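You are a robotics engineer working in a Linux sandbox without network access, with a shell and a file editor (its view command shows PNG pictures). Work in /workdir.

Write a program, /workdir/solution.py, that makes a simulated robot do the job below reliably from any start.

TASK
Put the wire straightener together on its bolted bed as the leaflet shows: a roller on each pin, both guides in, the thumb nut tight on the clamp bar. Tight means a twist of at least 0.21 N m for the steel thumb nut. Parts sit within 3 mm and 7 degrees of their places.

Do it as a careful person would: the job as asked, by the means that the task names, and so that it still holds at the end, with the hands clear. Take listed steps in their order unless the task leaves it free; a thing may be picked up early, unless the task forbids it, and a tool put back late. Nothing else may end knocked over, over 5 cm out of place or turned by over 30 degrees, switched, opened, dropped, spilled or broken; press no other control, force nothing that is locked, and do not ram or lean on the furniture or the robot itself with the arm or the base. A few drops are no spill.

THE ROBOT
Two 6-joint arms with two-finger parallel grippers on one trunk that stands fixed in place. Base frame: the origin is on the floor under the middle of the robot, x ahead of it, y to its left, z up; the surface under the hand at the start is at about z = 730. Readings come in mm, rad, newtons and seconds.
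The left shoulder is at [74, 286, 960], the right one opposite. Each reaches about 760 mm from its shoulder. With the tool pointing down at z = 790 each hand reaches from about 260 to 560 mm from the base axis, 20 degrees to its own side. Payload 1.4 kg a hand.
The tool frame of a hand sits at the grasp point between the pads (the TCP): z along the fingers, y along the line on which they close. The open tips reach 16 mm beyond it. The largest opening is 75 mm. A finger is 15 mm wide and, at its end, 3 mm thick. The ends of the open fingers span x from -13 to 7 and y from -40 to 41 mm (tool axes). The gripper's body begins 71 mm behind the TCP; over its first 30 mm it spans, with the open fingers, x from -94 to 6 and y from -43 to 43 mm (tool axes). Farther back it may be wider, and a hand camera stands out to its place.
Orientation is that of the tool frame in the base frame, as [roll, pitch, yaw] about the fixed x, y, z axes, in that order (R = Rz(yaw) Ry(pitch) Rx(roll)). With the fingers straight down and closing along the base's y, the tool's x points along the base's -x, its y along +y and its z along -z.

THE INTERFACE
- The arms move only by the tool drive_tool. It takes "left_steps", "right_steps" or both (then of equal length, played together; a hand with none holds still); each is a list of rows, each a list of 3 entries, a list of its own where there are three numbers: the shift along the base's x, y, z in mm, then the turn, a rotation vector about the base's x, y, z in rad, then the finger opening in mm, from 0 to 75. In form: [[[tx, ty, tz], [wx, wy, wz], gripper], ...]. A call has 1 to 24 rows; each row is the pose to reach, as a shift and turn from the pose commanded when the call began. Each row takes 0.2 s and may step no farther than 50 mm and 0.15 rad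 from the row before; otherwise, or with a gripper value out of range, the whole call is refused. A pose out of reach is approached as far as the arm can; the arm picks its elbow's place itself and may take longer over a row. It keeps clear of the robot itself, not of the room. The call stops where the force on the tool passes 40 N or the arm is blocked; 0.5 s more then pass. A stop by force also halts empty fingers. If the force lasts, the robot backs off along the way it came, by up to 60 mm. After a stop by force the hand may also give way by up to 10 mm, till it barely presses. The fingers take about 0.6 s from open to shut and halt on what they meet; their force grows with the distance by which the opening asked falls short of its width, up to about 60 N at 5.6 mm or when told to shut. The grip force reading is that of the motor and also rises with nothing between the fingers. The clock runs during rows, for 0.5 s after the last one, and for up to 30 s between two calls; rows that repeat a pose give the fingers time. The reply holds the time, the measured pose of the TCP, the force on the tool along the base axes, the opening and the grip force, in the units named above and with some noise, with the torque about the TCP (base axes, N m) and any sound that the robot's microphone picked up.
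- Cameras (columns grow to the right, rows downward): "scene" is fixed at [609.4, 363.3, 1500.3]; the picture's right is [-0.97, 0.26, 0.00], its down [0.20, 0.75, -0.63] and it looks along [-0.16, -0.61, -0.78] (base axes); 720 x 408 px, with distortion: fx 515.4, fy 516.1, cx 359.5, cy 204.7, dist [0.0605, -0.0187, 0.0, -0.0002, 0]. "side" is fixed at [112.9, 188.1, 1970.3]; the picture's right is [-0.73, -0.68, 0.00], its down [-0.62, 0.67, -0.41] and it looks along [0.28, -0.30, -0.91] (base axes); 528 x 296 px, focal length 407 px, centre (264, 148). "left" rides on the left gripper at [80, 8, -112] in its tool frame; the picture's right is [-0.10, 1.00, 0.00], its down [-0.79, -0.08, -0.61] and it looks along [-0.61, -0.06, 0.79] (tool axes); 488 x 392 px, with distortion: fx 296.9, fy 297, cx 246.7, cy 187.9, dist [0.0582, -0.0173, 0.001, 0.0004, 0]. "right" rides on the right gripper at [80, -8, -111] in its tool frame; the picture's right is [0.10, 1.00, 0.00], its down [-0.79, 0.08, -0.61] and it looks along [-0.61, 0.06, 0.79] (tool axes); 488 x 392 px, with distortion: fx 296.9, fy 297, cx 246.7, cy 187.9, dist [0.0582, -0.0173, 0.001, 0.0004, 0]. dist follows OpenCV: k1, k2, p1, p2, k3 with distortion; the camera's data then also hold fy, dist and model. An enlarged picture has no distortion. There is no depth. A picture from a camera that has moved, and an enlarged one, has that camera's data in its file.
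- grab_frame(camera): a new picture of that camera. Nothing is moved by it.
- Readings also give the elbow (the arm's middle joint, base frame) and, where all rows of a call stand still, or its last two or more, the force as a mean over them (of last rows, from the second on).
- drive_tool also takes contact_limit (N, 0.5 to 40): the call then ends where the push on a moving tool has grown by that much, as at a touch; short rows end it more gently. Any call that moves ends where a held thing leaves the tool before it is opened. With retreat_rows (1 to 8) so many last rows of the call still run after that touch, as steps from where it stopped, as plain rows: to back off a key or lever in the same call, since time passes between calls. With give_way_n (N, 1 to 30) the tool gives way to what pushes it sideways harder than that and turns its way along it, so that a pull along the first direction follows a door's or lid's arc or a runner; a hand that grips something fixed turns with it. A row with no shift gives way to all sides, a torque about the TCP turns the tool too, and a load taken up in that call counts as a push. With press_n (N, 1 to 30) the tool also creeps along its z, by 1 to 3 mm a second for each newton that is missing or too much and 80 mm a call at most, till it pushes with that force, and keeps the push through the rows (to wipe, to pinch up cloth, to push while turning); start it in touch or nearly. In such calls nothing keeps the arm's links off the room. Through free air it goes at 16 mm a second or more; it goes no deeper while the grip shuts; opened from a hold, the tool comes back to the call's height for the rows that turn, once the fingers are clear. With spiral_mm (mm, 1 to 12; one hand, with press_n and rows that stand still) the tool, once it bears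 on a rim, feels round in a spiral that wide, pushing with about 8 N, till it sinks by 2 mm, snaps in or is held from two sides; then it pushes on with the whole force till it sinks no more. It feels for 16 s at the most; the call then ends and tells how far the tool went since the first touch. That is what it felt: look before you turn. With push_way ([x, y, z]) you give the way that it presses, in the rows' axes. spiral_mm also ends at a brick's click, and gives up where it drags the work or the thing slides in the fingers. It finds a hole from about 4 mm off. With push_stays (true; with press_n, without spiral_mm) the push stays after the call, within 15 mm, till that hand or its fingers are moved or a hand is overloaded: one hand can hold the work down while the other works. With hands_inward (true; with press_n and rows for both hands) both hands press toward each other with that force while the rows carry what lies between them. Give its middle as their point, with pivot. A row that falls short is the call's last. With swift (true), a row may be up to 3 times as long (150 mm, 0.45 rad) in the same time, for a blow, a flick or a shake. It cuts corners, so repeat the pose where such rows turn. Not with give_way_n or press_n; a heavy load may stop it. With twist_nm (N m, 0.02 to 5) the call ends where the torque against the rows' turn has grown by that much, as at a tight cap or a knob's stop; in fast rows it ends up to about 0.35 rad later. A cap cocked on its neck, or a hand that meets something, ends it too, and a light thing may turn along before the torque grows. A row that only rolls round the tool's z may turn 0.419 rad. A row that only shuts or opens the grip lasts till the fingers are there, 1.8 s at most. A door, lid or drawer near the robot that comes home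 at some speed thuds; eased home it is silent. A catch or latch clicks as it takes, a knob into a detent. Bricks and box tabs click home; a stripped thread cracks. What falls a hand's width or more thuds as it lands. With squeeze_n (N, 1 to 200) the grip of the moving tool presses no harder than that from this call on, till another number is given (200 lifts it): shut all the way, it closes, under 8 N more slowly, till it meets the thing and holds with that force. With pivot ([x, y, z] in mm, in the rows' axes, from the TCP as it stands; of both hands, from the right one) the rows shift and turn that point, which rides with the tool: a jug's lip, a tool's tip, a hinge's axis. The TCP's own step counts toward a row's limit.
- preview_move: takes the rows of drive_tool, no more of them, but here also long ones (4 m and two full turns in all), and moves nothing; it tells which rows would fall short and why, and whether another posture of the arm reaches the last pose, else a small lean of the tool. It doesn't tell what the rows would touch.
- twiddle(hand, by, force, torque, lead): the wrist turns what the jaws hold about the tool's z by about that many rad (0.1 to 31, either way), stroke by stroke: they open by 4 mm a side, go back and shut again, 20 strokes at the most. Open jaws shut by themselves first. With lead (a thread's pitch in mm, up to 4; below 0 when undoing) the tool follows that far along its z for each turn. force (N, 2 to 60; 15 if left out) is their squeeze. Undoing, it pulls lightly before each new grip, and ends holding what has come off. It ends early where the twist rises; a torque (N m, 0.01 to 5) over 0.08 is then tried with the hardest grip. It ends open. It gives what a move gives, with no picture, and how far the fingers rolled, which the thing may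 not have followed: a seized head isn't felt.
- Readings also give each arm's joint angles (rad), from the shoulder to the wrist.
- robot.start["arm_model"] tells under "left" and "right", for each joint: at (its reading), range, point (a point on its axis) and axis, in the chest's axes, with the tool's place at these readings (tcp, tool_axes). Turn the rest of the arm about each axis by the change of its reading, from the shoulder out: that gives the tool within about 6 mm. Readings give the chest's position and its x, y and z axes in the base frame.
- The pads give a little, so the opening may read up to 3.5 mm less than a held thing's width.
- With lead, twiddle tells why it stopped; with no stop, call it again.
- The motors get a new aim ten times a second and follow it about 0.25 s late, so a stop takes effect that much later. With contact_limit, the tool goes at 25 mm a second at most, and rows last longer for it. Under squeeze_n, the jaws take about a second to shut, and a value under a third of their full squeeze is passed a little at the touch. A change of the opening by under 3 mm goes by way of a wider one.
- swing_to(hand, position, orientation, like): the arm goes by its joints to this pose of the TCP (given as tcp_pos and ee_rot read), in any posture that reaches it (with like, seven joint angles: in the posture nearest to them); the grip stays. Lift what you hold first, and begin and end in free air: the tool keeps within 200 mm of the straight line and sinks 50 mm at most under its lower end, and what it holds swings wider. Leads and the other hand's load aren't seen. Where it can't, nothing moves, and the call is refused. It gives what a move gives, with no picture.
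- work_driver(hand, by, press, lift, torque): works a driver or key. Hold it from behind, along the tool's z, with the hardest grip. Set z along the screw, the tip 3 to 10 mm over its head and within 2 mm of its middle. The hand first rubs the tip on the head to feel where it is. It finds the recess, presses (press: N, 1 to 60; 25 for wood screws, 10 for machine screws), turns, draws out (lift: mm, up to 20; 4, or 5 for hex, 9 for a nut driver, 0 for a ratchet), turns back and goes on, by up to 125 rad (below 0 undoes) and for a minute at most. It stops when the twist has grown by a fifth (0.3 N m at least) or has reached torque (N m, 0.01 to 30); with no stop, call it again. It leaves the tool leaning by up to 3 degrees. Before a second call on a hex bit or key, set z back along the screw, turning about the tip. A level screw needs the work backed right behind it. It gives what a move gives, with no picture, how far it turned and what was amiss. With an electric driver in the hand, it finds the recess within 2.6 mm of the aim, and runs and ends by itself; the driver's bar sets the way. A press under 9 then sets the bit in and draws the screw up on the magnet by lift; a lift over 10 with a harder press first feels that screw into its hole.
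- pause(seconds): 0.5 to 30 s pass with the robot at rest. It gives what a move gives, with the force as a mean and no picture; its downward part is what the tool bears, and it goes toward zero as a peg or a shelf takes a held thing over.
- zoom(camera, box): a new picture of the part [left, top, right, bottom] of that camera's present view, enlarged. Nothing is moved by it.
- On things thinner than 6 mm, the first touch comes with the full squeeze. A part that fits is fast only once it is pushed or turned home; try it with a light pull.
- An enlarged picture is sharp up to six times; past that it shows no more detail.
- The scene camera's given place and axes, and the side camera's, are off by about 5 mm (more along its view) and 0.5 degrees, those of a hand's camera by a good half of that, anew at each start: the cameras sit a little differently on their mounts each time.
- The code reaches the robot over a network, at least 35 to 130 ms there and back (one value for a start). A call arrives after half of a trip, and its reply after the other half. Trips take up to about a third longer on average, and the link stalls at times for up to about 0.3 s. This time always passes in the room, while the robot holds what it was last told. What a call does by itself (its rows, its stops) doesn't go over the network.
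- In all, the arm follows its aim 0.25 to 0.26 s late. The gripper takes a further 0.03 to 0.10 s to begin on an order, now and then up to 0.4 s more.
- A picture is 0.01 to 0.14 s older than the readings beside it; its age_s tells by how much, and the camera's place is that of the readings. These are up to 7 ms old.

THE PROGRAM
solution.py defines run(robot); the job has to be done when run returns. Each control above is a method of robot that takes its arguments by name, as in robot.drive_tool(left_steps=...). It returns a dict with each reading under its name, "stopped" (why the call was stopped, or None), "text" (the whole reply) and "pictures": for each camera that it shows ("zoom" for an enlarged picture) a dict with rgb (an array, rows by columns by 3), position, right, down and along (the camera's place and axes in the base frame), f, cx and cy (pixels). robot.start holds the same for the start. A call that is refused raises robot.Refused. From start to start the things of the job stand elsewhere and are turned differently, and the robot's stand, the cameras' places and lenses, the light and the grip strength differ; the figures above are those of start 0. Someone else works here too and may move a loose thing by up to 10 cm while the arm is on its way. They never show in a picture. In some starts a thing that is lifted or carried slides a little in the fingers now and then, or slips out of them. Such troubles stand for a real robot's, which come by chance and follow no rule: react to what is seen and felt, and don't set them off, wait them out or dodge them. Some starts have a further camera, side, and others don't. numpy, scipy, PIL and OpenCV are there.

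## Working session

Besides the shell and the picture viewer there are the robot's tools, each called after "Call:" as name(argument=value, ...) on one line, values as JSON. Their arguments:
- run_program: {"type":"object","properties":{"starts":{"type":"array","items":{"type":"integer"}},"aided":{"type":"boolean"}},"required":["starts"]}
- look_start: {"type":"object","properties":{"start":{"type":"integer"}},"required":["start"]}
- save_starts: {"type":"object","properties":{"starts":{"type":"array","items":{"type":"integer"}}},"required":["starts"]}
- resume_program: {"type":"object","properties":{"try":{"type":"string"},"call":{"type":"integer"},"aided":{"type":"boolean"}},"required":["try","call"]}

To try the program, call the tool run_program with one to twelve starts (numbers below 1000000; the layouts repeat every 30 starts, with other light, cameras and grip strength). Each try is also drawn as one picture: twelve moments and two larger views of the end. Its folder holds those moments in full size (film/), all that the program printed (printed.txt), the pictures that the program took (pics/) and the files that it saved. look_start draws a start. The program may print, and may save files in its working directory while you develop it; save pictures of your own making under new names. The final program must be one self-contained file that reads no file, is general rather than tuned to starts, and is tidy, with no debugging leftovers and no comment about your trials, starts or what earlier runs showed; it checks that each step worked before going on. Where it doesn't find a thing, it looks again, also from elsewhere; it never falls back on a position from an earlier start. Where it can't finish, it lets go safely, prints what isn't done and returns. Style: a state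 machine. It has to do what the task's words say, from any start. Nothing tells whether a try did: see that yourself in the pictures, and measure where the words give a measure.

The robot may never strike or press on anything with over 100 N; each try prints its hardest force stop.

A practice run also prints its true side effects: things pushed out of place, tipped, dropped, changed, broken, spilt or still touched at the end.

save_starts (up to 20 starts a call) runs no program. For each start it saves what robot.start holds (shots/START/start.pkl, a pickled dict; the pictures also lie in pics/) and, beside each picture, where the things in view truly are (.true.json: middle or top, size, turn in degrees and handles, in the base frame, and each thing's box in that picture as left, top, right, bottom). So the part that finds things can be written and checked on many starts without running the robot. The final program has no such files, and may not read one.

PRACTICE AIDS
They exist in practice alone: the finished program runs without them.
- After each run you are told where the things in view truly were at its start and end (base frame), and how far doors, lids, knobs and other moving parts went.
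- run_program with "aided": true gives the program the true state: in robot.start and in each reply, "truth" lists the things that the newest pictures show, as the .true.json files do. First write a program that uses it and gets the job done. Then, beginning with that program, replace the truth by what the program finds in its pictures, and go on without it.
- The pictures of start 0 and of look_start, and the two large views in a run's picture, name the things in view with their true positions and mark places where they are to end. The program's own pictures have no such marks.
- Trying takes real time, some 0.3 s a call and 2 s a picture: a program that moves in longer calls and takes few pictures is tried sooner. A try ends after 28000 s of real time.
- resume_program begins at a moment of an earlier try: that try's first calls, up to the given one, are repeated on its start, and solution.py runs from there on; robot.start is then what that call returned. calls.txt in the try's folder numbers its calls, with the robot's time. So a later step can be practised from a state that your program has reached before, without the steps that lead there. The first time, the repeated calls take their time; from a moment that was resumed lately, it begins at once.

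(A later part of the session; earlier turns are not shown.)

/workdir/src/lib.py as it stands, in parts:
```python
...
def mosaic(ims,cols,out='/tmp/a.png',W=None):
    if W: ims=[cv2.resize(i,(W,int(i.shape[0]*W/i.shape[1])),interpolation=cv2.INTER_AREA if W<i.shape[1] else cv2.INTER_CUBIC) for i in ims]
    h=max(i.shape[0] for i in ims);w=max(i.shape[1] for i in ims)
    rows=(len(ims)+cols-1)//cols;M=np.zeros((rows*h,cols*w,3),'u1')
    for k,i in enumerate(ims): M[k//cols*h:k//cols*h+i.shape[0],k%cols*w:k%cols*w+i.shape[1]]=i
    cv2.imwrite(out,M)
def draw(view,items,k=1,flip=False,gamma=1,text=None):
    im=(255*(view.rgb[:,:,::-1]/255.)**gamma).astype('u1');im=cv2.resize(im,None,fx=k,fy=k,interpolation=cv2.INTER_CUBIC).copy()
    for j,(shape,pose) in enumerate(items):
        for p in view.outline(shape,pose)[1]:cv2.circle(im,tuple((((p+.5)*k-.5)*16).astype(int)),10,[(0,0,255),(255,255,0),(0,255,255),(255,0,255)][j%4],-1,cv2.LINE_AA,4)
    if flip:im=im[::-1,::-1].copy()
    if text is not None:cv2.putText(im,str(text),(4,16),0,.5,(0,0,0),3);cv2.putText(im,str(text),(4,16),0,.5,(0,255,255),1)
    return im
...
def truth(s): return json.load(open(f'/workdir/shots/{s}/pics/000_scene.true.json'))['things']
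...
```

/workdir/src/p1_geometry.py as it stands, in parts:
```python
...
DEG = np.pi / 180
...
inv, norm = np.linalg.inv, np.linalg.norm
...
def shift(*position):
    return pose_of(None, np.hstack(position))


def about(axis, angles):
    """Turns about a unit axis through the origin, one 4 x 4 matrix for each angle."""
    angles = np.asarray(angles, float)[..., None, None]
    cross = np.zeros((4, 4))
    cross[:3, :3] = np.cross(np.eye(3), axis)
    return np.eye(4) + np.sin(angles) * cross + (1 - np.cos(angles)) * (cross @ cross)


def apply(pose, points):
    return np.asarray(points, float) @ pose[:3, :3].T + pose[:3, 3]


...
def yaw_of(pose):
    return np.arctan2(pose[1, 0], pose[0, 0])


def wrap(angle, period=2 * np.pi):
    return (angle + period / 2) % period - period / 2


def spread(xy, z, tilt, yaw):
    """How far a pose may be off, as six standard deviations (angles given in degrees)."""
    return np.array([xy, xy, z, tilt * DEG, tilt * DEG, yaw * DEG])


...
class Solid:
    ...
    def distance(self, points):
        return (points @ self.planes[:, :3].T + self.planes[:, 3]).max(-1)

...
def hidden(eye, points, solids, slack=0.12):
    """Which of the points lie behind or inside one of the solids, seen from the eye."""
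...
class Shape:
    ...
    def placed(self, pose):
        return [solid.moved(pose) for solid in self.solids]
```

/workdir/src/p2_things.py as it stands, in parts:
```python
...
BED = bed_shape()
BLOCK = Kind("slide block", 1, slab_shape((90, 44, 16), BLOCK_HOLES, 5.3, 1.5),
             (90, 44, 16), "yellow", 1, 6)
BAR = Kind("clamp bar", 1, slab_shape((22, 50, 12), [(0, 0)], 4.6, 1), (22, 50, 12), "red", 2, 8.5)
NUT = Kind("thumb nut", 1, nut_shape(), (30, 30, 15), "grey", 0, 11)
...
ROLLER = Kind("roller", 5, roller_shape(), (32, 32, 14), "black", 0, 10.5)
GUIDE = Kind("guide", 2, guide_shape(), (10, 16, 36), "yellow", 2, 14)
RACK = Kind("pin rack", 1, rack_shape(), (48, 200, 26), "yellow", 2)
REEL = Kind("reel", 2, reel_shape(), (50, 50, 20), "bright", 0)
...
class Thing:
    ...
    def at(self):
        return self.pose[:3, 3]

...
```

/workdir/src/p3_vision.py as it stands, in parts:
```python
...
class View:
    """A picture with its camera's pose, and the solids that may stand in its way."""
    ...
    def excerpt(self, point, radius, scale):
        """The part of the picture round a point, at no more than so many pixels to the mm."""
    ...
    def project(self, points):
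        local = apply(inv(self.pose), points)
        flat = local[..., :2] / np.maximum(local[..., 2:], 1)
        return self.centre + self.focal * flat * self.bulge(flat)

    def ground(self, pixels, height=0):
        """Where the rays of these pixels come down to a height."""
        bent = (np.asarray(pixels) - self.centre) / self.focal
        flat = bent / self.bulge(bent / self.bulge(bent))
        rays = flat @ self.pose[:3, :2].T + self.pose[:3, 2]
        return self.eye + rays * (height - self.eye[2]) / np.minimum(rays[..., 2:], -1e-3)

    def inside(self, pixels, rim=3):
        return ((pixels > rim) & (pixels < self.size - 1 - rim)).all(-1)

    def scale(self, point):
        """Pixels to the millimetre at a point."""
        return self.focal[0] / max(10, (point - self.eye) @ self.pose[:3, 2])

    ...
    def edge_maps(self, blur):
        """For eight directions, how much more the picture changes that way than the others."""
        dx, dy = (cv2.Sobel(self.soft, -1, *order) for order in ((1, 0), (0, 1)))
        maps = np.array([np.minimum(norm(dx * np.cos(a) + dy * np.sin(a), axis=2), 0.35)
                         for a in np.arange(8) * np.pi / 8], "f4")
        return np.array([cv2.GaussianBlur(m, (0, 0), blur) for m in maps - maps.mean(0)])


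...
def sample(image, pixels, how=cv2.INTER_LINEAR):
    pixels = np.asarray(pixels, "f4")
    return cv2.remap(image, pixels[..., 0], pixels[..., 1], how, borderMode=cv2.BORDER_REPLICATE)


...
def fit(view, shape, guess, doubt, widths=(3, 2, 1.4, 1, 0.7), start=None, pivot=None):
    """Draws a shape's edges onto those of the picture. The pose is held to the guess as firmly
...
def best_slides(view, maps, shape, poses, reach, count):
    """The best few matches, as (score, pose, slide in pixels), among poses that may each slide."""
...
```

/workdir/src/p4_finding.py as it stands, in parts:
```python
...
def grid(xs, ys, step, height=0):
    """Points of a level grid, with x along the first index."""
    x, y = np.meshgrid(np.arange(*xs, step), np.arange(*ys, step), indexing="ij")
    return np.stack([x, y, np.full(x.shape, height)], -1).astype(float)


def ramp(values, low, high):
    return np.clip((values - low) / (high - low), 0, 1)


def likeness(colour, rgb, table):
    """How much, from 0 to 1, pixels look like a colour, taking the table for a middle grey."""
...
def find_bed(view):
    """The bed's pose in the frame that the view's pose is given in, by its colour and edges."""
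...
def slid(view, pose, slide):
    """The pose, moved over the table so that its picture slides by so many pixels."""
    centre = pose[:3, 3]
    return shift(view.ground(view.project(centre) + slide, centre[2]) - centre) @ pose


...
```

Call:
run_program(starts=[1,2,4,5,9,10,12,14,15,16,17,19])

```text
start 1: the program ran to its end; ended at 1 s after 7 calls; force stops 0; side effects: none; picture: runs/010_start1/film.png
truly, at the start (base frame, mm): slide block middle [475.0, 188.0, 738.0], turned -25.0 degrees; axle pin middle [321.0, -178.0, 763.0], turned -94.0 degrees; grooved roller middle [332.0, -396.0, 737.0], turned -77.0 degrees; axle pin middle [359.0, -181.0, 763.0], turned -94.0 degrees; grooved roller middle [225.0, -59.0, 737.0], turned 154.0 degrees; axle pin middle [397.0, -184.0, 763.0], turned -94.0 degrees; grooved roller middle [580.0, -390.0, 737.0], turned 23.0 degrees; axle pin middle [434.0, -186.0, 763.0], turned -94.0 degrees; grooved roller middle [452.0, -342.0, 737.0], turned 112.0 degrees; axle pin middle [472.0, -189.0, 763.0], turned -94.0 degrees; grooved roller middle [354.0, -258.0, 737.0], turned 135.0 degrees; wire guide middle [545.0, -327.0, 748.0], turned 50.0 degrees; wire guide middle [351.0, 116.0, 748.0], turned -140.0 degrees; clamp bar middle [572.0, -20.0, 736.0], turned 113.0 degrees; steel thumb nut middle [556.0, -193.0, 737.0], turned 117.0 degrees; pin rack middle [397.0, -184.0, 743.0], turned -94.0 degrees
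truly, at the end (base frame, mm): slide block middle [475.0, 188.0, 738.0], turned -25.0 degrees; axle pin middle [321.0, -178.0, 763.0], turned -94.0 degrees; grooved roller middle [332.0, -396.0, 737.0], turned -77.0 degrees; axle pin middle [359.0, -181.0, 763.0], turned -94.0 degrees; grooved roller middle [225.0, -59.0, 737.0], turned 154.0 degrees; axle pin middle [397.0, -184.0, 763.0], turned -94.0 degrees; grooved roller middle [580.0, -390.0, 737.0], turned 23.0 degrees; axle pin middle [434.0, -186.0, 763.0], turned -94.0 degrees; grooved roller middle [452.0, -342.0, 737.0], turned 112.0 degrees; axle pin middle [472.0, -189.0, 763.0], turned -94.0 degrees; grooved roller middle [354.0, -258.0, 737.0], turned 135.0 degrees; wire guide middle [545.0, -327.0, 748.0], turned 50.0 degrees; wire guide middle [351.0, 116.0, 748.0], turned -140.0 degrees; clamp bar middle [572.0, -20.0, 736.0], turned 113.0 degrees; steel thumb nut middle [556.0, -193.0, 737.0], turned 117.0 degrees; pin rack middle [397.0, -184.0, 743.0], turned -94.0 degrees

start 2: the program ran to its end; ended at 1 s after 7 calls; force stops 0; side effects: none; picture: runs/010_start2/film.png
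truly, at the start (base frame, mm): slide block middle [325.0, -9.0, 738.0], turned -78.0 degrees; axle pin middle [388.0, -186.0, 763.0], turned -90.0 degrees; grooved roller middle [307.0, -199.0, 737.0], turned 133.0 degrees; axle pin middle [426.0, -186.0, 763.0], turned -90.0 degrees; grooved roller middle [398.0, -336.0, 737.0], turned -20.0 degrees; axle pin middle [464.0, -186.0, 763.0], turned -90.0 degrees; grooved roller middle [441.0, -255.0, 737.0], turned -21.0 degrees; axle pin middle [502.0, -186.0, 763.0], turned -90.0 degrees; grooved roller middle [347.0, -273.0, 737.0], turned -13.0 degrees; axle pin middle [540.0, -186.0, 763.0], turned -90.0 degrees; grooved roller middle [557.0, -298.0, 737.0], turned -91.0 degrees; wire guide middle [277.0, -263.0, 748.0], turned -95.0 degrees; wire guide middle [462.0, -331.0, 748.0], turned -43.0 degrees; clamp bar middle [466.0, -390.0, 736.0], turned 137.0 degrees; steel thumb nut middle [394.0, -84.0, 737.0], turned 53.0 degrees; pin rack middle [464.0, -186.0, 743.0], turned -90.0 degrees
truly, at the end (base frame, mm): slide block middle [325.0, -9.0, 738.0], turned -78.0 degrees; axle pin middle [388.0, -186.0, 763.0], turned -90.0 degrees; grooved roller middle [307.0, -199.0, 737.0], turned 133.0 degrees; axle pin middle [426.0, -186.0, 763.0], turned -90.0 degrees; grooved roller middle [398.0, -336.0, 737.0], turned -20.0 degrees; axle pin middle [464.0, -186.0, 763.0], turned -90.0 degrees; grooved roller middle [441.0, -255.0, 737.0], turned -21.0 degrees; axle pin middle [502.0, -186.0, 763.0], turned -90.0 degrees; grooved roller middle [347.0, -273.0, 737.0], turned -13.0 degrees; axle pin middle [540.0, -186.0, 763.0], turned -90.0 degrees; grooved roller middle [557.0, -298.0, 737.0], turned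 -91.0 degrees; wire guide middle [277.0, -263.0, 748.0], turned -95.0 degrees; wire guide middle [462.0, -331.0, 748.0], turned -43.0 degrees; clamp bar middle [466.0, -390.0, 736.0], turned 137.0 degrees; steel thumb nut middle [394.0, -84.0, 737.0], turned 53.0 degrees; pin rack middle [464.0, -186.0, 743.0], turned -90.0 degrees

start 4: the program ran to its end; ended at 1 s after 5 calls; force stops 0; side effects: none; picture: runs/010_start4/film.png
truly, at the start (base frame, mm): slide block middle [407.0, 108.0, 738.0], turned 15.0 degrees; axle pin middle [403.0, -234.0, 763.0], turned -90.0 degrees; grooved roller middle [342.0, -182.0, 737.0], turned 84.0 degrees; axle pin middle [441.0, -234.0, 763.0], turned -90.0 degrees; grooved roller middle [361.0, -322.0, 737.0], turned -6.0 degrees; axle pin middle [479.0, -234.0, 763.0], turned -90.0 degrees; grooved roller middle [320.0, -460.0, 737.0], turned 103.0 degrees; axle pin middle [517.0, -234.0, 763.0], turned -90.0 degrees; grooved roller middle [505.0, -435.0, 737.0], turned 124.0 degrees; axle pin middle [555.0, -235.0, 763.0], turned -90.0 degrees; grooved roller middle [542.0, -324.0, 737.0], turned -121.0 degrees; wire guide middle [531.0, 133.0, 748.0], turned -103.0 degrees; wire guide middle [368.0, -380.0, 748.0], turned 149.0 degrees; clamp bar middle [344.0, -33.0, 736.0], turned -95.0 degrees; steel thumb nut middle [621.0, -323.0, 737.0], turned 172.0 degrees; pin rack middle [479.0, -234.0, 743.0], turned -90.0 degrees
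truly, at the end (base frame, mm): slide block middle [407.0, 108.0, 738.0], turned 15.0 degrees; axle pin middle [403.0, -234.0, 763.0], turned -90.0 degrees; grooved roller middle [342.0, -182.0, 737.0], turned 84.0 degrees; axle pin middle [441.0, -234.0, 763.0], turned -90.0 degrees; grooved roller middle [361.0, -322.0, 737.0], turned -6.0 degrees; axle pin middle [479.0, -234.0, 763.0], turned -90.0 degrees; grooved roller middle [320.0, -460.0, 737.0], turned 103.0 degrees; axle pin middle [517.0, -234.0, 763.0], turned -90.0 degrees; grooved roller middle [505.0, -435.0, 737.0], turned 124.0 degrees; axle pin middle [555.0, -235.0, 763.0], turned -90.0 degrees; grooved roller middle [542.0, -324.0, 737.0], turned -121.0 degrees; wire guide middle [531.0, 133.0, 748.0], turned -103.0 degrees; wire guide middle [368.0, -380.0, 748.0], turned 149.0 degrees; clamp bar middle [344.0, -33.0, 736.0], turned -95.0 degrees; steel thumb nut middle [621.0, -323.0, 737.0], turned 172.0 degrees; pin rack middle [479.0, -234.0, 743.0], turned -90.0 degrees

start 5: the program ran to its end; ended at 1 s after 5 calls; force stops 0; side effects: none; picture: runs/010_start5/film.png
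truly, at the start (base frame, mm): slide block middle [510.0, 170.0, 738.0], turned -74.0 degrees; axle pin middle [429.0, -280.0, 763.0], turned -56.0 degrees; grooved roller middle [346.0, -279.0, 737.0], turned 42.0 degrees; axle pin middle [461.0, -259.0, 763.0], turned -56.0 degrees; grooved roller middle [648.0, -247.0, 737.0], turned -171.0 degrees; axle pin middle [492.0, -238.0, 763.0], turned -56.0 degrees; grooved roller middle [433.0, -75.0, 737.0], turned -127.0 degrees; axle pin middle [524.0, -217.0, 763.0], turned -56.0 degrees; grooved roller middle [643.0, -325.0, 737.0], turned -32.0 degrees; axle pin middle [555.0, -196.0, 763.0], turned -56.0 degrees; grooved roller middle [426.0, -401.0, 737.0], turned -54.0 degrees; wire guide middle [292.0, -322.0, 748.0], turned 59.0 degrees; wire guide middle [499.0, -19.0, 748.0], turned -1.0 degrees; clamp bar middle [755.0, -255.0, 736.0], turned 100.0 degrees; steel thumb nut middle [318.0, -219.0, 737.0], turned 138.0 degrees; pin rack middle [492.0, -238.0, 743.0], turned -56.0 degrees
truly, at the end (base frame, mm): slide block middle [510.0, 170.0, 738.0], turned -74.0 degrees; axle pin middle [429.0, -280.0, 763.0], turned -56.0 degrees; grooved roller middle [346.0, -279.0, 737.0], turned 42.0 degrees; axle pin middle [461.0, -259.0, 763.0], turned -56.0 degrees; grooved roller middle [648.0, -247.0, 737.0], turned -171.0 degrees; axle pin middle [492.0, -238.0, 763.0], turned -56.0 degrees; grooved roller middle [433.0, -75.0, 737.0], turned -127.0 degrees; axle pin middle [524.0, -217.0, 763.0], turned -56.0 degrees; grooved roller middle [643.0, -325.0, 737.0], turned -32.0 degrees; axle pin middle [555.0, -196.0, 763.0], turned -56.0 degrees; grooved roller middle [426.0, -401.0, 737.0], turned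 -54.0 degrees; wire guide middle [292.0, -322.0, 748.0], turned 59.0 degrees; wire guide middle [499.0, -19.0, 748.0], turned -1.0 degrees; clamp bar middle [755.0, -255.0, 736.0], turned 100.0 degrees; steel thumb nut middle [318.0, -219.0, 737.0], turned 138.0 degrees; pin rack middle [492.0, -238.0, 743.0], turned -56.0 degrees

start 9: the program ran to its end; ended at 1 s after 7 calls; force stops 0; side effects: none; picture: runs/010_start9/film.png
truly, at the start (base frame, mm): slide block middle [267.0, 68.0, 738.0], turned -158.0 degrees; axle pin middle [438.0, 26.0, 763.0], turned -43.0 degrees; grooved roller middle [648.0, -26.0, 737.0], turned -38.0 degrees; axle pin middle [464.0, 53.0, 763.0], turned -43.0 degrees; grooved roller middle [523.0, 19.0, 737.0], turned 55.0 degrees; axle pin middle [490.0, 81.0, 763.0], turned -43.0 degrees; grooved roller middle [684.0, 72.0, 737.0], turned -122.0 degrees; axle pin middle [516.0, 109.0, 763.0], turned -43.0 degrees; grooved roller middle [489.0, -45.0, 737.0], turned 82.0 degrees; axle pin middle [542.0, 136.0, 763.0], turned -43.0 degrees; grooved roller middle [312.0, -14.0, 737.0], turned 118.0 degrees; wire guide middle [399.0, 115.0, 748.0], turned -115.0 degrees; wire guide middle [621.0, 102.0, 748.0], turned 109.0 degrees; clamp bar middle [586.0, -67.0, 736.0], turned -173.0 degrees; steel thumb nut middle [270.0, 237.0, 737.0], turned -95.0 degrees; pin rack middle [490.0, 81.0, 743.0], turned -43.0 degrees
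truly, at the end (base frame, mm): slide block middle [267.0, 68.0, 738.0], turned -158.0 degrees; axle pin middle [438.0, 26.0, 763.0], turned -43.0 degrees; grooved roller middle [648.0, -26.0, 737.0], turned -38.0 degrees; axle pin middle [464.0, 53.0, 763.0], turned -43.0 degrees; grooved roller middle [523.0, 19.0, 737.0], turned 55.0 degrees; axle pin middle [490.0, 81.0, 763.0], turned -43.0 degrees; grooved roller middle [684.0, 72.0, 737.0], turned -122.0 degrees; axle pin middle [516.0, 109.0, 763.0], turned -43.0 degrees; grooved roller middle [489.0, -45.0, 737.0], turned 82.0 degrees; axle pin middle [542.0, 136.0, 763.0], turned -43.0 degrees; grooved roller middle [312.0, -14.0, 737.0], turned 118.0 degrees; wire guide middle [399.0, 115.0, 748.0], turned -115.0 degrees; wire guide middle [621.0, 102.0, 748.0], turned 109.0 degrees; clamp bar middle [586.0, -67.0, 736.0], turned -173.0 degrees; steel thumb nut middle [270.0, 237.0, 737.0], turned -95.0 degrees; pin rack middle [490.0, 81.0, 743.0], turned -43.0 degrees

start 10: the program ran to its end; ended at 1 s after 5 calls; force stops 0; side effects: none; picture: runs/010_start10/film.png
truly, at the start (base frame, mm): slide block middle [484.0, 156.0, 738.0], turned 156.0 degrees; axle pin middle [350.0, -185.0, 763.0], turned -109.0 degrees; grooved roller middle [244.0, -187.0, 737.0], turned 76.0 degrees; axle pin middle [386.0, -198.0, 763.0], turned -109.0 degrees; grooved roller middle [580.0, -91.0, 737.0], turned 1.0 degrees; axle pin middle [422.0, -210.0, 763.0], turned -109.0 degrees; grooved roller middle [625.0, -324.0, 737.0], turned 81.0 degrees; axle pin middle [458.0, -223.0, 763.0], turned -109.0 degrees; grooved roller middle [394.0, -303.0, 737.0], turned -171.0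 degrees; axle pin middle [494.0, -235.0, 763.0], turned -109.0 degrees; grooved roller middle [545.0, -343.0, 737.0], turned 147.0 degrees; wire guide middle [319.0, -43.0, 748.0], turned 176.0 degrees; wire guide middle [326.0, -410.0, 748.0], turned 37.0 degrees; clamp bar middle [203.0, -315.0, 736.0], turned 9.0 degrees; steel thumb nut middle [574.0, -202.0, 737.0], turned 97.0 degrees; pin rack middle [422.0, -210.0, 743.0], turned -109.0 degrees
truly, at the end (base frame, mm): slide block middle [484.0, 156.0, 738.0], turned 156.0 degrees; axle pin middle [350.0, -185.0, 763.0], turned -109.0 degrees; grooved roller middle [244.0, -187.0, 737.0], turned 76.0 degrees; axle pin middle [386.0, -198.0, 763.0], turned -109.0 degrees; grooved roller middle [580.0, -91.0, 737.0], turned 1.0 degrees; axle pin middle [422.0, -210.0, 763.0], turned -109.0 degrees; grooved roller middle [625.0, -324.0, 737.0], turned 81.0 degrees; axle pin middle [458.0, -223.0, 763.0], turned -109.0 degrees; grooved roller middle [394.0, -303.0, 737.0], turned -171.0 degrees; axle pin middle [494.0, -235.0, 763.0], turned -109.0 degrees; grooved roller middle [545.0, -343.0, 737.0], turned 147.0 degrees; wire guide middle [319.0, -43.0, 748.0], turned 176.0 degrees; wire guide middle [326.0, -410.0, 748.0], turned 37.0 degrees; clamp bar middle [203.0, -315.0, 736.0], turned 9.0 degrees; steel thumb nut middle [574.0, -202.0, 737.0], turned 97.0 degrees; pin rack middle [422.0, -210.0, 743.0], turned -109.0 degrees

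start 12: the program ran to its end; ended at 1 s after 5 calls; force stops 0; side effects: none; picture: runs/010_start12/film.png
truly, at the start (base frame, mm): slide block middle [375.0, 178.0, 738.0], turned 58.0 degrees; axle pin middle [396.0, -214.0, 763.0], turned -78.0 degrees; grooved roller middle [493.0, -343.0, 737.0], turned -82.0 degrees; axle pin middle [433.0, -206.0, 763.0], turned -78.0 degrees; grooved roller middle [426.0, -308.0, 737.0], turned -90.0 degrees; axle pin middle [470.0, -198.0, 763.0], turned -78.0 degrees; grooved roller middle [373.0, 35.0, 737.0], turned 16.0 degrees; axle pin middle [507.0, -190.0, 763.0], turned -78.0 degrees; grooved roller middle [306.0, -336.0, 737.0], turned -134.0 degrees; axle pin middle [544.0, -182.0, 763.0], turned -78.0 degrees; grooved roller middle [618.0, -132.0, 737.0], turned -92.0 degrees; wire guide middle [400.0, -55.0, 748.0], turned 37.0 degrees; wire guide middle [258.0, 64.0, 748.0], turned -44.0 degrees; clamp bar middle [378.0, -401.0, 736.0], turned 133.0 degrees; steel thumb nut middle [598.0, -320.0, 737.0], turned 83.0 degrees; pin rack middle [470.0, -198.0, 743.0], turned -78.0 degrees
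truly, at the end (base frame, mm): slide block middle [375.0, 178.0, 738.0], turned 58.0 degrees; axle pin middle [396.0, -214.0, 763.0], turned -78.0 degrees; grooved roller middle [493.0, -343.0, 737.0], turned -82.0 degrees; axle pin middle [433.0, -206.0, 763.0], turned -78.0 degrees; grooved roller middle [426.0, -308.0, 737.0], turned -90.0 degrees; axle pin middle [470.0, -198.0, 763.0], turned -78.0 degrees; grooved roller middle [373.0, 35.0, 737.0], turned 16.0 degrees; axle pin middle [507.0, -190.0, 763.0], turned -78.0 degrees; grooved roller middle [306.0, -336.0, 737.0], turned -134.0 degrees; axle pin middle [544.0, -182.0, 763.0], turned -78.0 degrees; grooved roller middle [618.0, -132.0, 737.0], turned -92.0 degrees; wire guide middle [400.0, -55.0, 748.0], turned 37.0 degrees; wire guide middle [258.0, 64.0, 748.0], turned -44.0 degrees; clamp bar middle [378.0, -401.0, 736.0], turned 133.0 degrees; steel thumb nut middle [598.0, -320.0, 737.0], turned 83.0 degrees; pin rack middle [470.0, -198.0, 743.0], turned -78.0 degrees

start 14: the program ran to its end; ended at 1 s after 7 calls; force stops 0; side effects: none; picture: runs/010_start14/film.png
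truly, at the start (base frame, mm): slide block middle [482.0, 175.0, 738.0], turned -127.0 degrees; axle pin middle [451.0, -220.0, 763.0], turned -80.0 degrees; grooved roller middle [455.0, 23.0, 737.0], turned -55.0 degrees; axle pin middle [489.0, -213.0, 763.0], turned -80.0 degrees; grooved roller middle [378.0, -368.0, 737.0], turned 24.0 degrees; axle pin middle [526.0, -207.0, 763.0], turned -80.0 degrees; grooved roller middle [303.0, -148.0, 737.0], turned 38.0 degrees; axle pin middle [564.0, -200.0, 763.0], turned -80.0 degrees; grooved roller middle [502.0, -352.0, 737.0], turned 159.0 degrees; axle pin middle [601.0, -194.0, 763.0], turned -80.0 degrees; grooved roller middle [449.0, -42.0, 737.0], turned 121.0 degrees; wire guide middle [671.0, -30.0, 748.0], turned -121.0 degrees; wire guide middle [548.0, -438.0, 748.0], turned 50.0 degrees; clamp bar middle [446.0, 99.0, 736.0], turned 91.0 degrees; steel thumb nut middle [590.0, -333.0, 737.0], turned 130.0 degrees; brown reel box right front ear middle [375.0, 413.0, 731.0], turned to -0.0 degrees (shut 90.0, open 0.0)
truly, at the end (base frame, mm): slide block middle [482.0, 175.0, 738.0], turned -127.0 degrees; axle pin middle [451.0, -220.0, 763.0], turned -80.0 degrees; grooved roller middle [455.0, 23.0, 737.0], turned -55.0 degrees; axle pin middle [489.0, -213.0, 763.0], turned -80.0 degrees; grooved roller middle [378.0, -368.0, 737.0], turned 24.0 degrees; axle pin middle [526.0, -207.0, 763.0], turned -80.0 degrees; grooved roller middle [303.0, -148.0, 737.0], turned 38.0 degrees; axle pin middle [564.0, -200.0, 763.0], turned -80.0 degrees; grooved roller middle [502.0, -352.0, 737.0], turned 159.0 degrees; axle pin middle [601.0, -194.0, 763.0], turned -80.0 degrees; grooved roller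 middle [449.0, -42.0, 737.0], turned 121.0 degrees; wire guide middle [671.0, -30.0, 748.0], turned -121.0 degrees; wire guide middle [548.0, -438.0, 748.0], turned 50.0 degrees; clamp bar middle [446.0, 99.0, 736.0], turned 91.0 degrees; steel thumb nut middle [590.0, -333.0, 737.0], turned 130.0 degrees; brown reel box right front ear middle [375.0, 413.0, 731.0], turned to -0.0 degrees (shut 90.0, open 0.0)
truly, parts that move: brown reel box right front ear turns from 90 (shut) to 0 (open) degrees: -0 at the start, -0 to -0 on the way, -0 at the end

start 15: the program ran to its end; ended at 1 s after 7 calls; force stops 0; side effects: none; picture: runs/010_start15/film.png
truly, at the start (base frame, mm): slide block middle [570.0, 204.0, 738.0], turned -121.0 degrees; axle pin middle [430.0, -195.0, 763.0], turned -110.0 degrees; grooved roller middle [441.0, -57.0, 737.0], turned -116.0 degrees; axle pin middle [466.0, -208.0, 763.0], turned -110.0 degrees; grooved roller middle [552.0, -316.0, 737.0], turned 71.0 degrees; axle pin middle [502.0, -221.0, 763.0], turned -110.0 degrees; grooved roller middle [468.0, -380.0, 737.0], turned -50.0 degrees; axle pin middle [538.0, -234.0, 763.0], turned -110.0 degrees; grooved roller middle [587.0, -414.0, 737.0], turned -13.0 degrees; axle pin middle [573.0, -247.0, 763.0], turned -110.0 degrees; grooved roller middle [390.0, -348.0, 737.0], turned -161.0 degrees; wire guide middle [560.0, 112.0, 748.0], turned -138.0 degrees; wire guide middle [445.0, 111.0, 748.0], turned 40.0 degrees; clamp bar middle [337.0, -179.0, 736.0], turned 12.0 degrees; steel thumb nut middle [370.0, -61.0, 737.0], turned 129.0 degrees; pin rack middle [502.0, -221.0, 743.0], turned -110.0 degrees
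truly, at the end (base frame, mm): slide block middle [570.0, 204.0, 738.0], turned -121.0 degrees; axle pin middle [430.0, -195.0, 763.0], turned -110.0 degrees; grooved roller middle [441.0, -57.0, 737.0], turned -116.0 degrees; axle pin middle [466.0, -208.0, 763.0], turned -110.0 degrees; grooved roller middle [552.0, -316.0, 737.0], turned 71.0 degrees; axle pin middle [502.0, -221.0, 763.0], turned -110.0 degrees; grooved roller middle [468.0, -380.0, 737.0], turned -50.0 degrees; axle pin middle [538.0, -234.0, 763.0], turned -110.0 degrees; grooved roller middle [587.0, -414.0, 737.0], turned -13.0 degrees; axle pin middle [573.0, -247.0, 763.0], turned -110.0 degrees; grooved roller middle [390.0, -348.0, 737.0], turned -161.0 degrees; wire guide middle [560.0, 112.0, 748.0], turned -138.0 degrees; wire guide middle [445.0, 111.0, 748.0], turned 40.0 degrees; clamp bar middle [337.0, -179.0, 736.0], turned 12.0 degrees; steel thumb nut middle [370.0, -61.0, 737.0], turned 129.0 degrees; pin rack middle [502.0, -221.0, 743.0], turned -110.0 degrees

start 16: the program ran to its end; ended at 1 s after 5 calls; force stops 0; side effects: none; picture: runs/010_start16/film.png
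truly, at the start (base frame, mm): slide block middle [531.0, 120.0, 738.0], turned 123.0 degrees; axle pin middle [413.0, -253.0, 763.0], turned -93.0 degrees; grooved roller middle [287.0, -56.0, 737.0], turned 137.0 degrees; axle pin middle [451.0, -255.0, 763.0], turned -93.0 degrees; grooved roller middle [537.0, -333.0, 737.0], turned 74.0 degrees; axle pin middle [489.0, -257.0, 763.0], turned -93.0 degrees; grooved roller middle [453.0, -10.0, 737.0], turned 142.0 degrees; axle pin middle [527.0, -258.0, 763.0], turned -93.0 degrees; grooved roller middle [637.0, -373.0, 737.0], turned 16.0 degrees; axle pin middle [565.0, -260.0, 763.0], turned -93.0 degrees; grooved roller middle [537.0, -424.0, 737.0], turned 72.0 degrees; wire guide middle [333.0, -366.0, 748.0], turned -144.0 degrees; wire guide middle [689.0, 33.0, 748.0], turned 35.0 degrees; clamp bar middle [436.0, -333.0, 736.0], turned -27.0 degrees; steel thumb nut middle [451.0, -127.0, 737.0], turned -137.0 degrees; pin rack middle [489.0, -257.0, 743.0], turned -93.0 degrees
truly, at the end (base frame, mm): slide block middle [531.0, 120.0, 738.0], turned 123.0 degrees; axle pin middle [413.0, -253.0, 763.0], turned -93.0 degrees; grooved roller middle [287.0, -56.0, 737.0], turned 137.0 degrees; axle pin middle [451.0, -255.0, 763.0], turned -93.0 degrees; grooved roller middle [537.0, -333.0, 737.0], turned 74.0 degrees; axle pin middle [489.0, -257.0, 763.0], turned -93.0 degrees; grooved roller middle [453.0, -10.0, 737.0], turned 142.0 degrees; axle pin middle [527.0, -258.0, 763.0], turned -93.0 degrees; grooved roller middle [637.0, -373.0, 737.0], turned 16.0 degrees; axle pin middle [565.0, -260.0, 763.0], turned -93.0 degrees; grooved roller middle [537.0, -424.0, 737.0], turned 72.0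 degrees; wire guide middle [333.0, -366.0, 748.0], turned -144.0 degrees; wire guide middle [689.0, 33.0, 748.0], turned 35.0 degrees; clamp bar middle [436.0, -333.0, 736.0], turned -27.0 degrees; steel thumb nut middle [451.0, -127.0, 737.0], turned -137.0 degrees; pin rack middle [489.0, -257.0, 743.0], turned -93.0 degrees

start 17: the program ran to its end; ended at 1 s after 7 calls; force stops 0; side effects: none; picture: runs/010_start17/film.png
truly, at the start (base frame, mm): slide block middle [334.0, 85.0, 738.0], turned -49.0 degrees; axle pin middle [362.0, -217.0, 763.0], turned -111.0 degrees; grooved roller middle [286.0, -200.0, 737.0], turned 5.0 degrees; axle pin middle [397.0, -231.0, 763.0], turned -111.0 degrees; grooved roller middle [615.0, -171.0, 737.0], turned -59.0 degrees; axle pin middle [433.0, -244.0, 763.0], turned -111.0 degrees; grooved roller middle [672.0, -317.0, 737.0], turned -105.0 degrees; axle pin middle [468.0, -258.0, 763.0], turned -111.0 degrees; grooved roller middle [240.0, -320.0, 737.0], turned 34.0 degrees; axle pin middle [504.0, -272.0, 763.0], turned -111.0 degrees; grooved roller middle [479.0, -429.0, 737.0], turned -82.0 degrees; wire guide middle [363.0, -70.0, 748.0], turned -88.0 degrees; wire guide middle [400.0, -47.0, 748.0], turned 125.0 degrees; clamp bar middle [339.0, -411.0, 736.0], turned 112.0 degrees; steel thumb nut middle [320.0, -110.0, 737.0], turned 19.0 degrees; pin rack middle [433.0, -244.0, 743.0], turned -111.0 degrees
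truly, at the end (base frame, mm): slide block middle [334.0, 85.0, 738.0], turned -49.0 degrees; axle pin middle [362.0, -217.0, 763.0], turned -111.0 degrees; grooved roller middle [286.0, -200.0, 737.0], turned 5.0 degrees; axle pin middle [397.0, -231.0, 763.0], turned -111.0 degrees; grooved roller middle [615.0, -171.0, 737.0], turned -59.0 degrees; axle pin middle [433.0, -244.0, 763.0], turned -111.0 degrees; grooved roller middle [672.0, -317.0, 737.0], turned -105.0 degrees; axle pin middle [468.0, -258.0, 763.0], turned -111.0 degrees; grooved roller middle [240.0, -320.0, 737.0], turned 34.0 degrees; axle pin middle [504.0, -272.0, 763.0], turned -111.0 degrees; grooved roller middle [479.0, -429.0, 737.0], turned -82.0 degrees; wire guide middle [363.0, -70.0, 748.0], turned -88.0 degrees; wire guide middle [400.0, -47.0, 748.0], turned 125.0 degrees; clamp bar middle [339.0, -411.0, 736.0], turned 112.0 degrees; steel thumb nut middle [320.0, -110.0, 737.0], turned 19.0 degrees; pin rack middle [433.0, -244.0, 743.0], turned -111.0 degrees

start 19: the program ran to its end; ended at 1 s after 7 calls; force stops 0; side effects: none; picture: runs/010_start19/film.png
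truly, at the start (base frame, mm): slide block middle [294.0, 131.0, 738.0], turned 104.0 degrees; axle pin middle [288.0, -179.0, 763.0], turned -97.0 degrees; grooved roller middle [311.0, -358.0, 737.0], turned -59.0 degrees; axle pin middle [326.0, -184.0, 763.0], turned -97.0 degrees; grooved roller middle [585.0, -166.0, 737.0], turned -39.0 degrees; axle pin middle [364.0, -189.0, 763.0], turned -97.0 degrees; grooved roller middle [467.0, -320.0, 737.0], turned 75.0 degrees; axle pin middle [401.0, -194.0, 763.0], turned -97.0 degrees; grooved roller middle [219.0, -337.0, 737.0], turned 23.0 degrees; axle pin middle [439.0, -199.0, 763.0], turned -97.0 degrees; grooved roller middle [558.0, -316.0, 737.0], turned 116.0 degrees; wire guide middle [315.0, -127.0, 748.0], turned 126.0 degrees; wire guide middle [423.0, 121.0, 748.0], turned -55.0 degrees; clamp bar middle [299.0, 9.0, 736.0], turned -50.0 degrees; steel thumb nut middle [187.0, -264.0, 737.0], turned 109.0 degrees; pin rack middle [364.0, -189.0, 743.0], turned -97.0 degrees
truly, at the end (base frame, mm): slide block middle [294.0, 131.0, 738.0], turned 104.0 degrees; axle pin middle [288.0, -179.0, 763.0], turned -97.0 degrees; grooved roller middle [311.0, -358.0, 737.0], turned -59.0 degrees; axle pin middle [326.0, -184.0, 763.0], turned -97.0 degrees; grooved roller middle [585.0, -166.0, 737.0], turned -39.0 degrees; axle pin middle [364.0, -189.0, 763.0], turned -97.0 degrees; grooved roller middle [467.0, -320.0, 737.0], turned 75.0 degrees; axle pin middle [401.0, -194.0, 763.0], turned -97.0 degrees; grooved roller middle [219.0, -337.0, 737.0], turned 23.0 degrees; axle pin middle [439.0, -199.0, 763.0], turned -97.0 degrees; grooved roller middle [558.0, -316.0, 737.0], turned 116.0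 degrees; wire guide middle [315.0, -127.0, 748.0], turned 126.0 degrees; wire guide middle [423.0, 121.0, 748.0], turned -55.0 degrees; clamp bar middle [299.0, 9.0, 736.0], turned -50.0 degrees; steel thumb nut middle [187.0, -264.0, 737.0], turned 109.0 degrees; pin rack middle [364.0, -189.0, 743.0], turned -97.0 degrees
```

```bash
ls /workdir/runs
```

```text
002_start0
003_start0
005_start0
006_start0
007_start0
008_start14
008_start19
008_start5
008_start9
009_start0
009_start30
010_start1
010_start10
010_start12
010_start14
010_start15
010_start16
010_start17
010_start19
010_start2
010_start4
010_start5
010_start9
```

```bash
cd /workdir/src; cat >> p4_finding.py <<'E'


def table_colour(view, things=()):
    """The colour of the bare table in a picture."""
    pixels = grid((4, view.size[0] - 4), (4, view.size[1] - 4), 12)[..., :2].reshape(-1, 2)
    points = view.ground(pixels)
    bare = (abs(points[:, :2] - (-70, -40)) < (235, 350)).all(1)
    solids = [BED.solids[0], *view.screens, *[s for thing in things for s in thing.solids()]]
    bare[bare] = ~hidden(view.eye, points[bare] + 0.5 * Z, solids)
    colours = sample(cv2.blur(view.rgb, (3, 3)), pixels[None, bare | (bare.sum() < 20)])[0]
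    colours = colours.astype(float)
    hues = np.log(colours[:, [0, 2]] + 6) - np.log(colours[:, 1:2] + 6)
    plain = norm(hues, axis=1) < 0.35
    common = np.median(hues[plain | ~plain.any()], 0)
    apart = norm(hues - common, axis=1)
    return np.median(colours[apart <= np.quantile(apart, 0.4)], 0)


def colour_match(view, kind, pose):
    """How well a thing's colour fills its outline, less how much it spills beyond it."""
    corners = view.project(np.vstack([solid.corners for solid in kind.shape.placed(pose)]))
    hull = cv2.convexHull(corners.astype("f4"))[:, 0]
    rim = np.vstack([hull + share * (np.roll(hull, 1, 0) - hull) for share in (0, 0.33, 0.67)])
    middle = view.project(pose[:3, 3])
    outward = (rim - middle) / norm(rim - middle, axis=1, keepdims=True)

    def share(pixels):
        seen = view.inside(pixels)
        seen[seen] = ~hidden(view.eye, view.ground(pixels[seen], pose[2, 3]), view.screens)
        if not seen.any():
            return 0
        return likeness(kind.colour, sample(view.rgb, pixels[None, seen]), view.table).mean()

    within = share(np.vstack([middle + part * (rim - middle) for part in (0.4, 0.6, 0.8)]))
    if kind.colour == "grey":
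        return within
    return within - 0.6 * share(rim + outward * (2 + 4 * view.scale(pose[:3, 3])))


def standing(kind, x, y, yaw=0.0):
    return shift(x, y, kind.height / 2) @ about(Z, yaw)


def rated(view, kind, found):
    """A fit as a thing, scored by its edges and its colour."""
    score = found.support * ramp(colour_match(view, kind, found.pose), -0.2, 0.7)
    return Thing(kind, found.pose, score * ramp(found.shown, 0.2, 0.7))


def locate(view, kind, poses, radius, doubt, tries=3):
    """The best match for a thing within a radius of any of these poses, which share a place."""
    centre, extent = poses[0][:3, 3], norm(kind.size) / 2
    coarse = view.excerpt(centre, extent + radius, min(1.5, 32 / extent))
    reach = int(radius * coarse.scale(centre)) + 2
    blur = max(2, 1.5 * view.scale(centre) / coarse.scale(centre))
    widths = (*np.geomspace(blur, 1.4, 3), 1, 0.7)
    matches = best_slides(coarse, coarse.edge_maps(1.2), kind.shape, poses, reach, tries)
    found = [rated(view, kind, fit(view, kind.shape, slid(coarse, pose, slide), doubt, widths))
             for _, pose, slide in matches]
    return max(found, key=lambda thing: thing.score)


def any_yaw(kind, x, y):
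    yaws = np.arange(0, 360 / kind.turns, 6) * DEG if kind.turns else [0]
    return [standing(kind, x, y, yaw) for yaw in yaws]


def likely_places(view, kind, free, count):
    """Places where a picture has a patch of about this kind's size and colour."""
    step = 2
    points = grid(*WORK_AREA, step, kind.height * 0.6)
    pixels = view.project(points)
    seen = view.inside(pixels)
    image = likeness(kind.colour, view.rgb, view.table)
    if kind.colour == "grey":
        slope = np.hypot(*[cv2.Sobel(view.soft.mean(2), -1, *way) for way in ((1, 0), (0, 1))])
        image = image * ramp(slope, 0.04, 0.2)
    patch = sample(image.astype("f4"), pixels) * seen
    width = np.sqrt(kind.size[0] * kind.size[1]) / 2.5 / step
    patch = cv2.GaussianBlur(patch, (0, 0), width) - cv2.GaussianBlur(patch, (0, 0), 2.2 * width)
    peaks = (patch == maximum_filter(patch, int(3 * width))) & (patch > 0.04) & seen
    places = points[peaks][np.argsort(-patch[peaks])]
    return places[free(places)][:count]


WORK_AREA = ((-330, 250), (-470, 400))


def off_bed(points):
    return (abs(points[:, :2]) > (62, 112)).any(1)


def detect(view, kinds):
    """All things of these kinds that seem to stand on the table in a picture."""
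    found = []
    for kind in kinds:
        for x, y, _ in likely_places(view, kind, off_bed, kind.count + 3):
            radius = 8 + max(kind.size) / 5
            found.append(locate(view, kind, any_yaw(kind, x, y), radius, spread(5, 0.7, 0.2, 5), 2))
    return found


def overlap(one, other):
    """Whether two things would take up the same piece of table."""
    return any(solid.distance(np.array([*b.at[:2], 3])) < min(b.kind.size[:2]) / 2 - 4
               for a, b in ((one, other), (other, one)) for solid in a.solids())


def sift(found, least):
    """The best of the finds, as many as there are of each kind and none on top of another."""
    kept = []
    for thing in sorted(found, key=lambda t: -t.score):
        enough = sum(other.kind is thing.kind for other in kept) >= thing.kind.count
        if thing.score > least and not enough and not any(overlap(thing, other) for other in kept):
            kept.append(thing)
    return kept
E
cat > /tmp/t4.py <<'E'
import sys;sys.path.insert(0,'/workdir/src')
from lib import *
NM={'slide block':BLOCK,'grooved roller':ROLLER,'wire guide':GUIDE,'clamp bar':BAR,'steel thumb nut':NUT,'pin rack':RACK}
ims=[]
for s in map(int,sys.argv[1].split(',')):
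    t0=time.time();P=pickle.load(open(f'/workdir/runs/010_start{s}/tiles.pkl','rb'));V=[View(p) for p in P]
    f=find_bed(V[0]);f=fit(V[1],BED,f.pose,spread(10,8,.5,3));M=f.pose
    for v in V:v.pose=inv(M)@v.read_pose;v.table=table_colour(v)
    found=detect(V[0],[RACK,BLOCK,REEL])
    for v in V[2:]:found+=detect(v,[BAR,NUT,ROLLER,GUIDE])
    K=sift(found,.2)
    T=[(NM[t['name']],np.array(t['centre']),t['yaw']) for t in truth(s) if t['name'] in NM]
    B=shift(M[:2,3],730)@about(Z,yaw_of(M));out=[];good=[]
    for k,c,yaw in T:
        c=apply(inv(B),c);m=[t for t in K if t.kind is k and norm(t.at[:2]-c[:2])<25]
        if not m:
            alt=[t.score for t in found if t.kind is k and norm(t.at[:2]-c[:2])<25];out.append(f'MISS {k.name} {c[:2].round()} {np.round(alt,2)}');continue
        good.append((m[0],c,wrap(yaw*DEG-yaw_of(B)-yaw_of(m[0].pose),2*np.pi/k.turns)/DEG if k.turns else 0))
    d=np.array([t.at[:2]-c[:2] for t,c,_ in good]);d-=d.mean(0)
    low={k.name[-5:]:round(min([t.score for t,_,_ in good if t.kind is k]+[9]),2) for k in NM.values()}
    false={k.name[-5:]:round(max([t.score for t in found if t.kind is k and not any(kk is k and norm(t.at[:2]-apply(inv(B),c)[:2])<25 for kk,c,_ in T)]+[0]),2) for k in NM.values()}
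    print(s,f'{time.time()-t0:.0f}s err {norm(d,axis=1).max():.1f} yaw {max(abs(g[2]) for g in good):.0f}',' '.join(f'{k}:{low[k]}/{false[k]}' for k in low),out,[(t.kind.name,t.at[:2].round().tolist(),round(float(t.score),2)) for t in K if not any(t is g[0] for g in good)])
E
python3 /tmp/t4.py 1,2,4,5,9,10 > /tmp/o1 2>&1 & python3 /tmp/t4.py 12,14,15,16,17,19; wait; cat /tmp/o1
```

```text
12 3s err 1.3 yaw 4 block:0.85/0.71 oller:0.82/0.59 guide:0.84/0.43 p bar:0.85/0.18 b nut:0.76/0.64  rack:0.84/0.48 [] [('reel', [-29.0, 316.0], 0.79), ('reel', [-129.0, 316.0], 0.78)]
14 4s err 1.4 yaw 3 block:0.86/0.69 oller:0.7/0.58 guide:0.81/0.42 p bar:0.86/0.3 b nut:0.81/0.66  rack:9/0.84 [] [('pin rack', [-44.0, -186.0], 0.84), ('reel', [-15.0, -485.0], 0.49), ('reel', [218.0, 404.0], 0.41)]
15 4s err 3.9 yaw 2 block:0.83/0.73 oller:0.78/0.46 guide:0.78/0.61 p bar:0.84/0.14 b nut:0.79/0.64  rack:0.85/0.49 [] [('reel', [-29.0, 316.0], 0.76), ('reel', [-182.0, -471.0], 0.46)]
16 3s err 3.2 yaw 6 block:0.82/0.65 oller:0.78/0.39 guide:0.77/0.57 p bar:0.81/0.24 b nut:0.8/0.61  rack:0.83/0.36 [] [('reel', [-130.0, 317.0], 0.62), ('reel', [-341.0, 127.0], 0.36)]
17 4s err 3.4 yaw 6 block:0.85/0.68 oller:0.82/0.35 guide:0.83/0.43 p bar:0.85/0.16 b nut:0.8/0.66  rack:0.85/0.45 [] [('reel', [-131.0, 315.0], 0.77), ('reel', [-30.0, 315.0], 0.76)]
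19 4s err 2.8 yaw 1 block:0.84/0.73 oller:0.76/0.47 guide:0.82/0.58 p bar:0.82/0.17 b nut:0.79/0.61  rack:0.81/0.4 [] [('reel', [-30.0, 315.0], 0.77), ('reel', [-325.0, -27.0], 0.55)]
1 4s err 2.3 yaw 5 block:0.82/0.65 oller:0.8/0.44 guide:0.82/0.41 p bar:0.85/0.14 b nut:0.72/0.61  rack:0.84/0.5 [] [('reel', [-130.0, 315.0], 0.79), ('reel', [-29.0, 315.0], 0.78)]
2 4s err 1.2 yaw 5 block:0.83/0.69 oller:0.8/0.53 guide:0.81/0.51 p bar:0.84/0.19 b nut:0.83/0.61  rack:0.85/0.39 [] [('reel', [-131.0, 316.0], 0.76), ('reel', [-332.0, -184.0], 0.34)]
4 3s err 1.5 yaw 0 block:0.85/0.57 oller:0.81/0.58 guide:0.8/0.37 p bar:0.84/0.15 b nut:0.8/0.66  rack:0.85/0.36 ['MISS roller [-166. -256.] []', 'MISS roller [-208. -394.] []', 'MISS guide [-159. -314.] []'] [('reel', [-315.0, -450.0], 0.42), ('guide', [253.0, -52.0], 0.37), ('roller', [-259.0, -199.0], 0.35), ('roller', [-96.0, -390.0], 0.33)]
5 3s err 3.7 yaw 4 block:0.83/0.7 oller:0.36/0.35 guide:0.74/0.61 p bar:0.84/0.14 b nut:9/0.82  rack:0.8/0.41 ['MISS roller [-130.  -56.] [0.45 0.58]', 'MISS thumb nut [-245. -199.] [0.79 0.47]'] [('thumb nut', [-135.0, -55.0], 0.82), ('reel', [-131.0, 316.0], 0.79), ('reel', [-30.0, 316.0], 0.78), ('roller', [58.0, 0.0], 0.35)]
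9 5s err 1.4 yaw 5 block:0.85/0.71 oller:0.83/0.43 guide:0.84/0.66 p bar:0.84/0.23 b nut:0.79/0.67  rack:0.82/0.49 [] [('reel', [-30.0, 315.0], 0.78), ('reel', [-327.0, -274.0], 0.62)]
10 3s err 3.9 yaw 36 block:0.82/0.58 oller:0.77/0.36 guide:0.65/0.32 p bar:0.83/0 b nut:0.74/0.48  rack:0.82/0.39 [] [('reel', [-130.0, 315.0], 0.71), ('reel', [-336.0, -32.0], 0.6)]
```

```bash
cat > /tmp/t5.py <<'E'
import sys;sys.path.insert(0,'/workdir/src')
from lib import *
ims=[]
for s in (5,12,9,10):
    P=pickle.load(open(f'/workdir/runs/010_start{s}/tiles.pkl','rb'));V=[View(p) for p in P]
    f=find_bed(V[0]);f=fit(V[1],BED,f.pose,spread(10,8,.5,3));M=f.pose
    for v in V:v.pose=inv(M)@v.read_pose;v.table=table_colour(v)
    F=sorted([(t,v) for v in V[2:] for t in detect(v,[NUT] if s!=10 else [GUIDE])],key=lambda a:-a[0].score);seen=[]
    for t,v in F:
        if any(norm(t.at-u)<15 for u in seen):continue
        seen.append(t.at);e=v.excerpt(t.at,32,9);ims.append(cv2.resize(draw(e,[],1),(170,170),interpolation=cv2.INTER_CUBIC));cv2.putText(ims[-1],f'{s} {t.score:.2f} {t.at[0]:.0f},{t.at[1]:.0f}',(2,12),0,.4,(0,255,255))
        if len(seen)==6:break
mosaic(ims,6)
E
python3 /tmp/t5.py
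```

```text
(no output)
```

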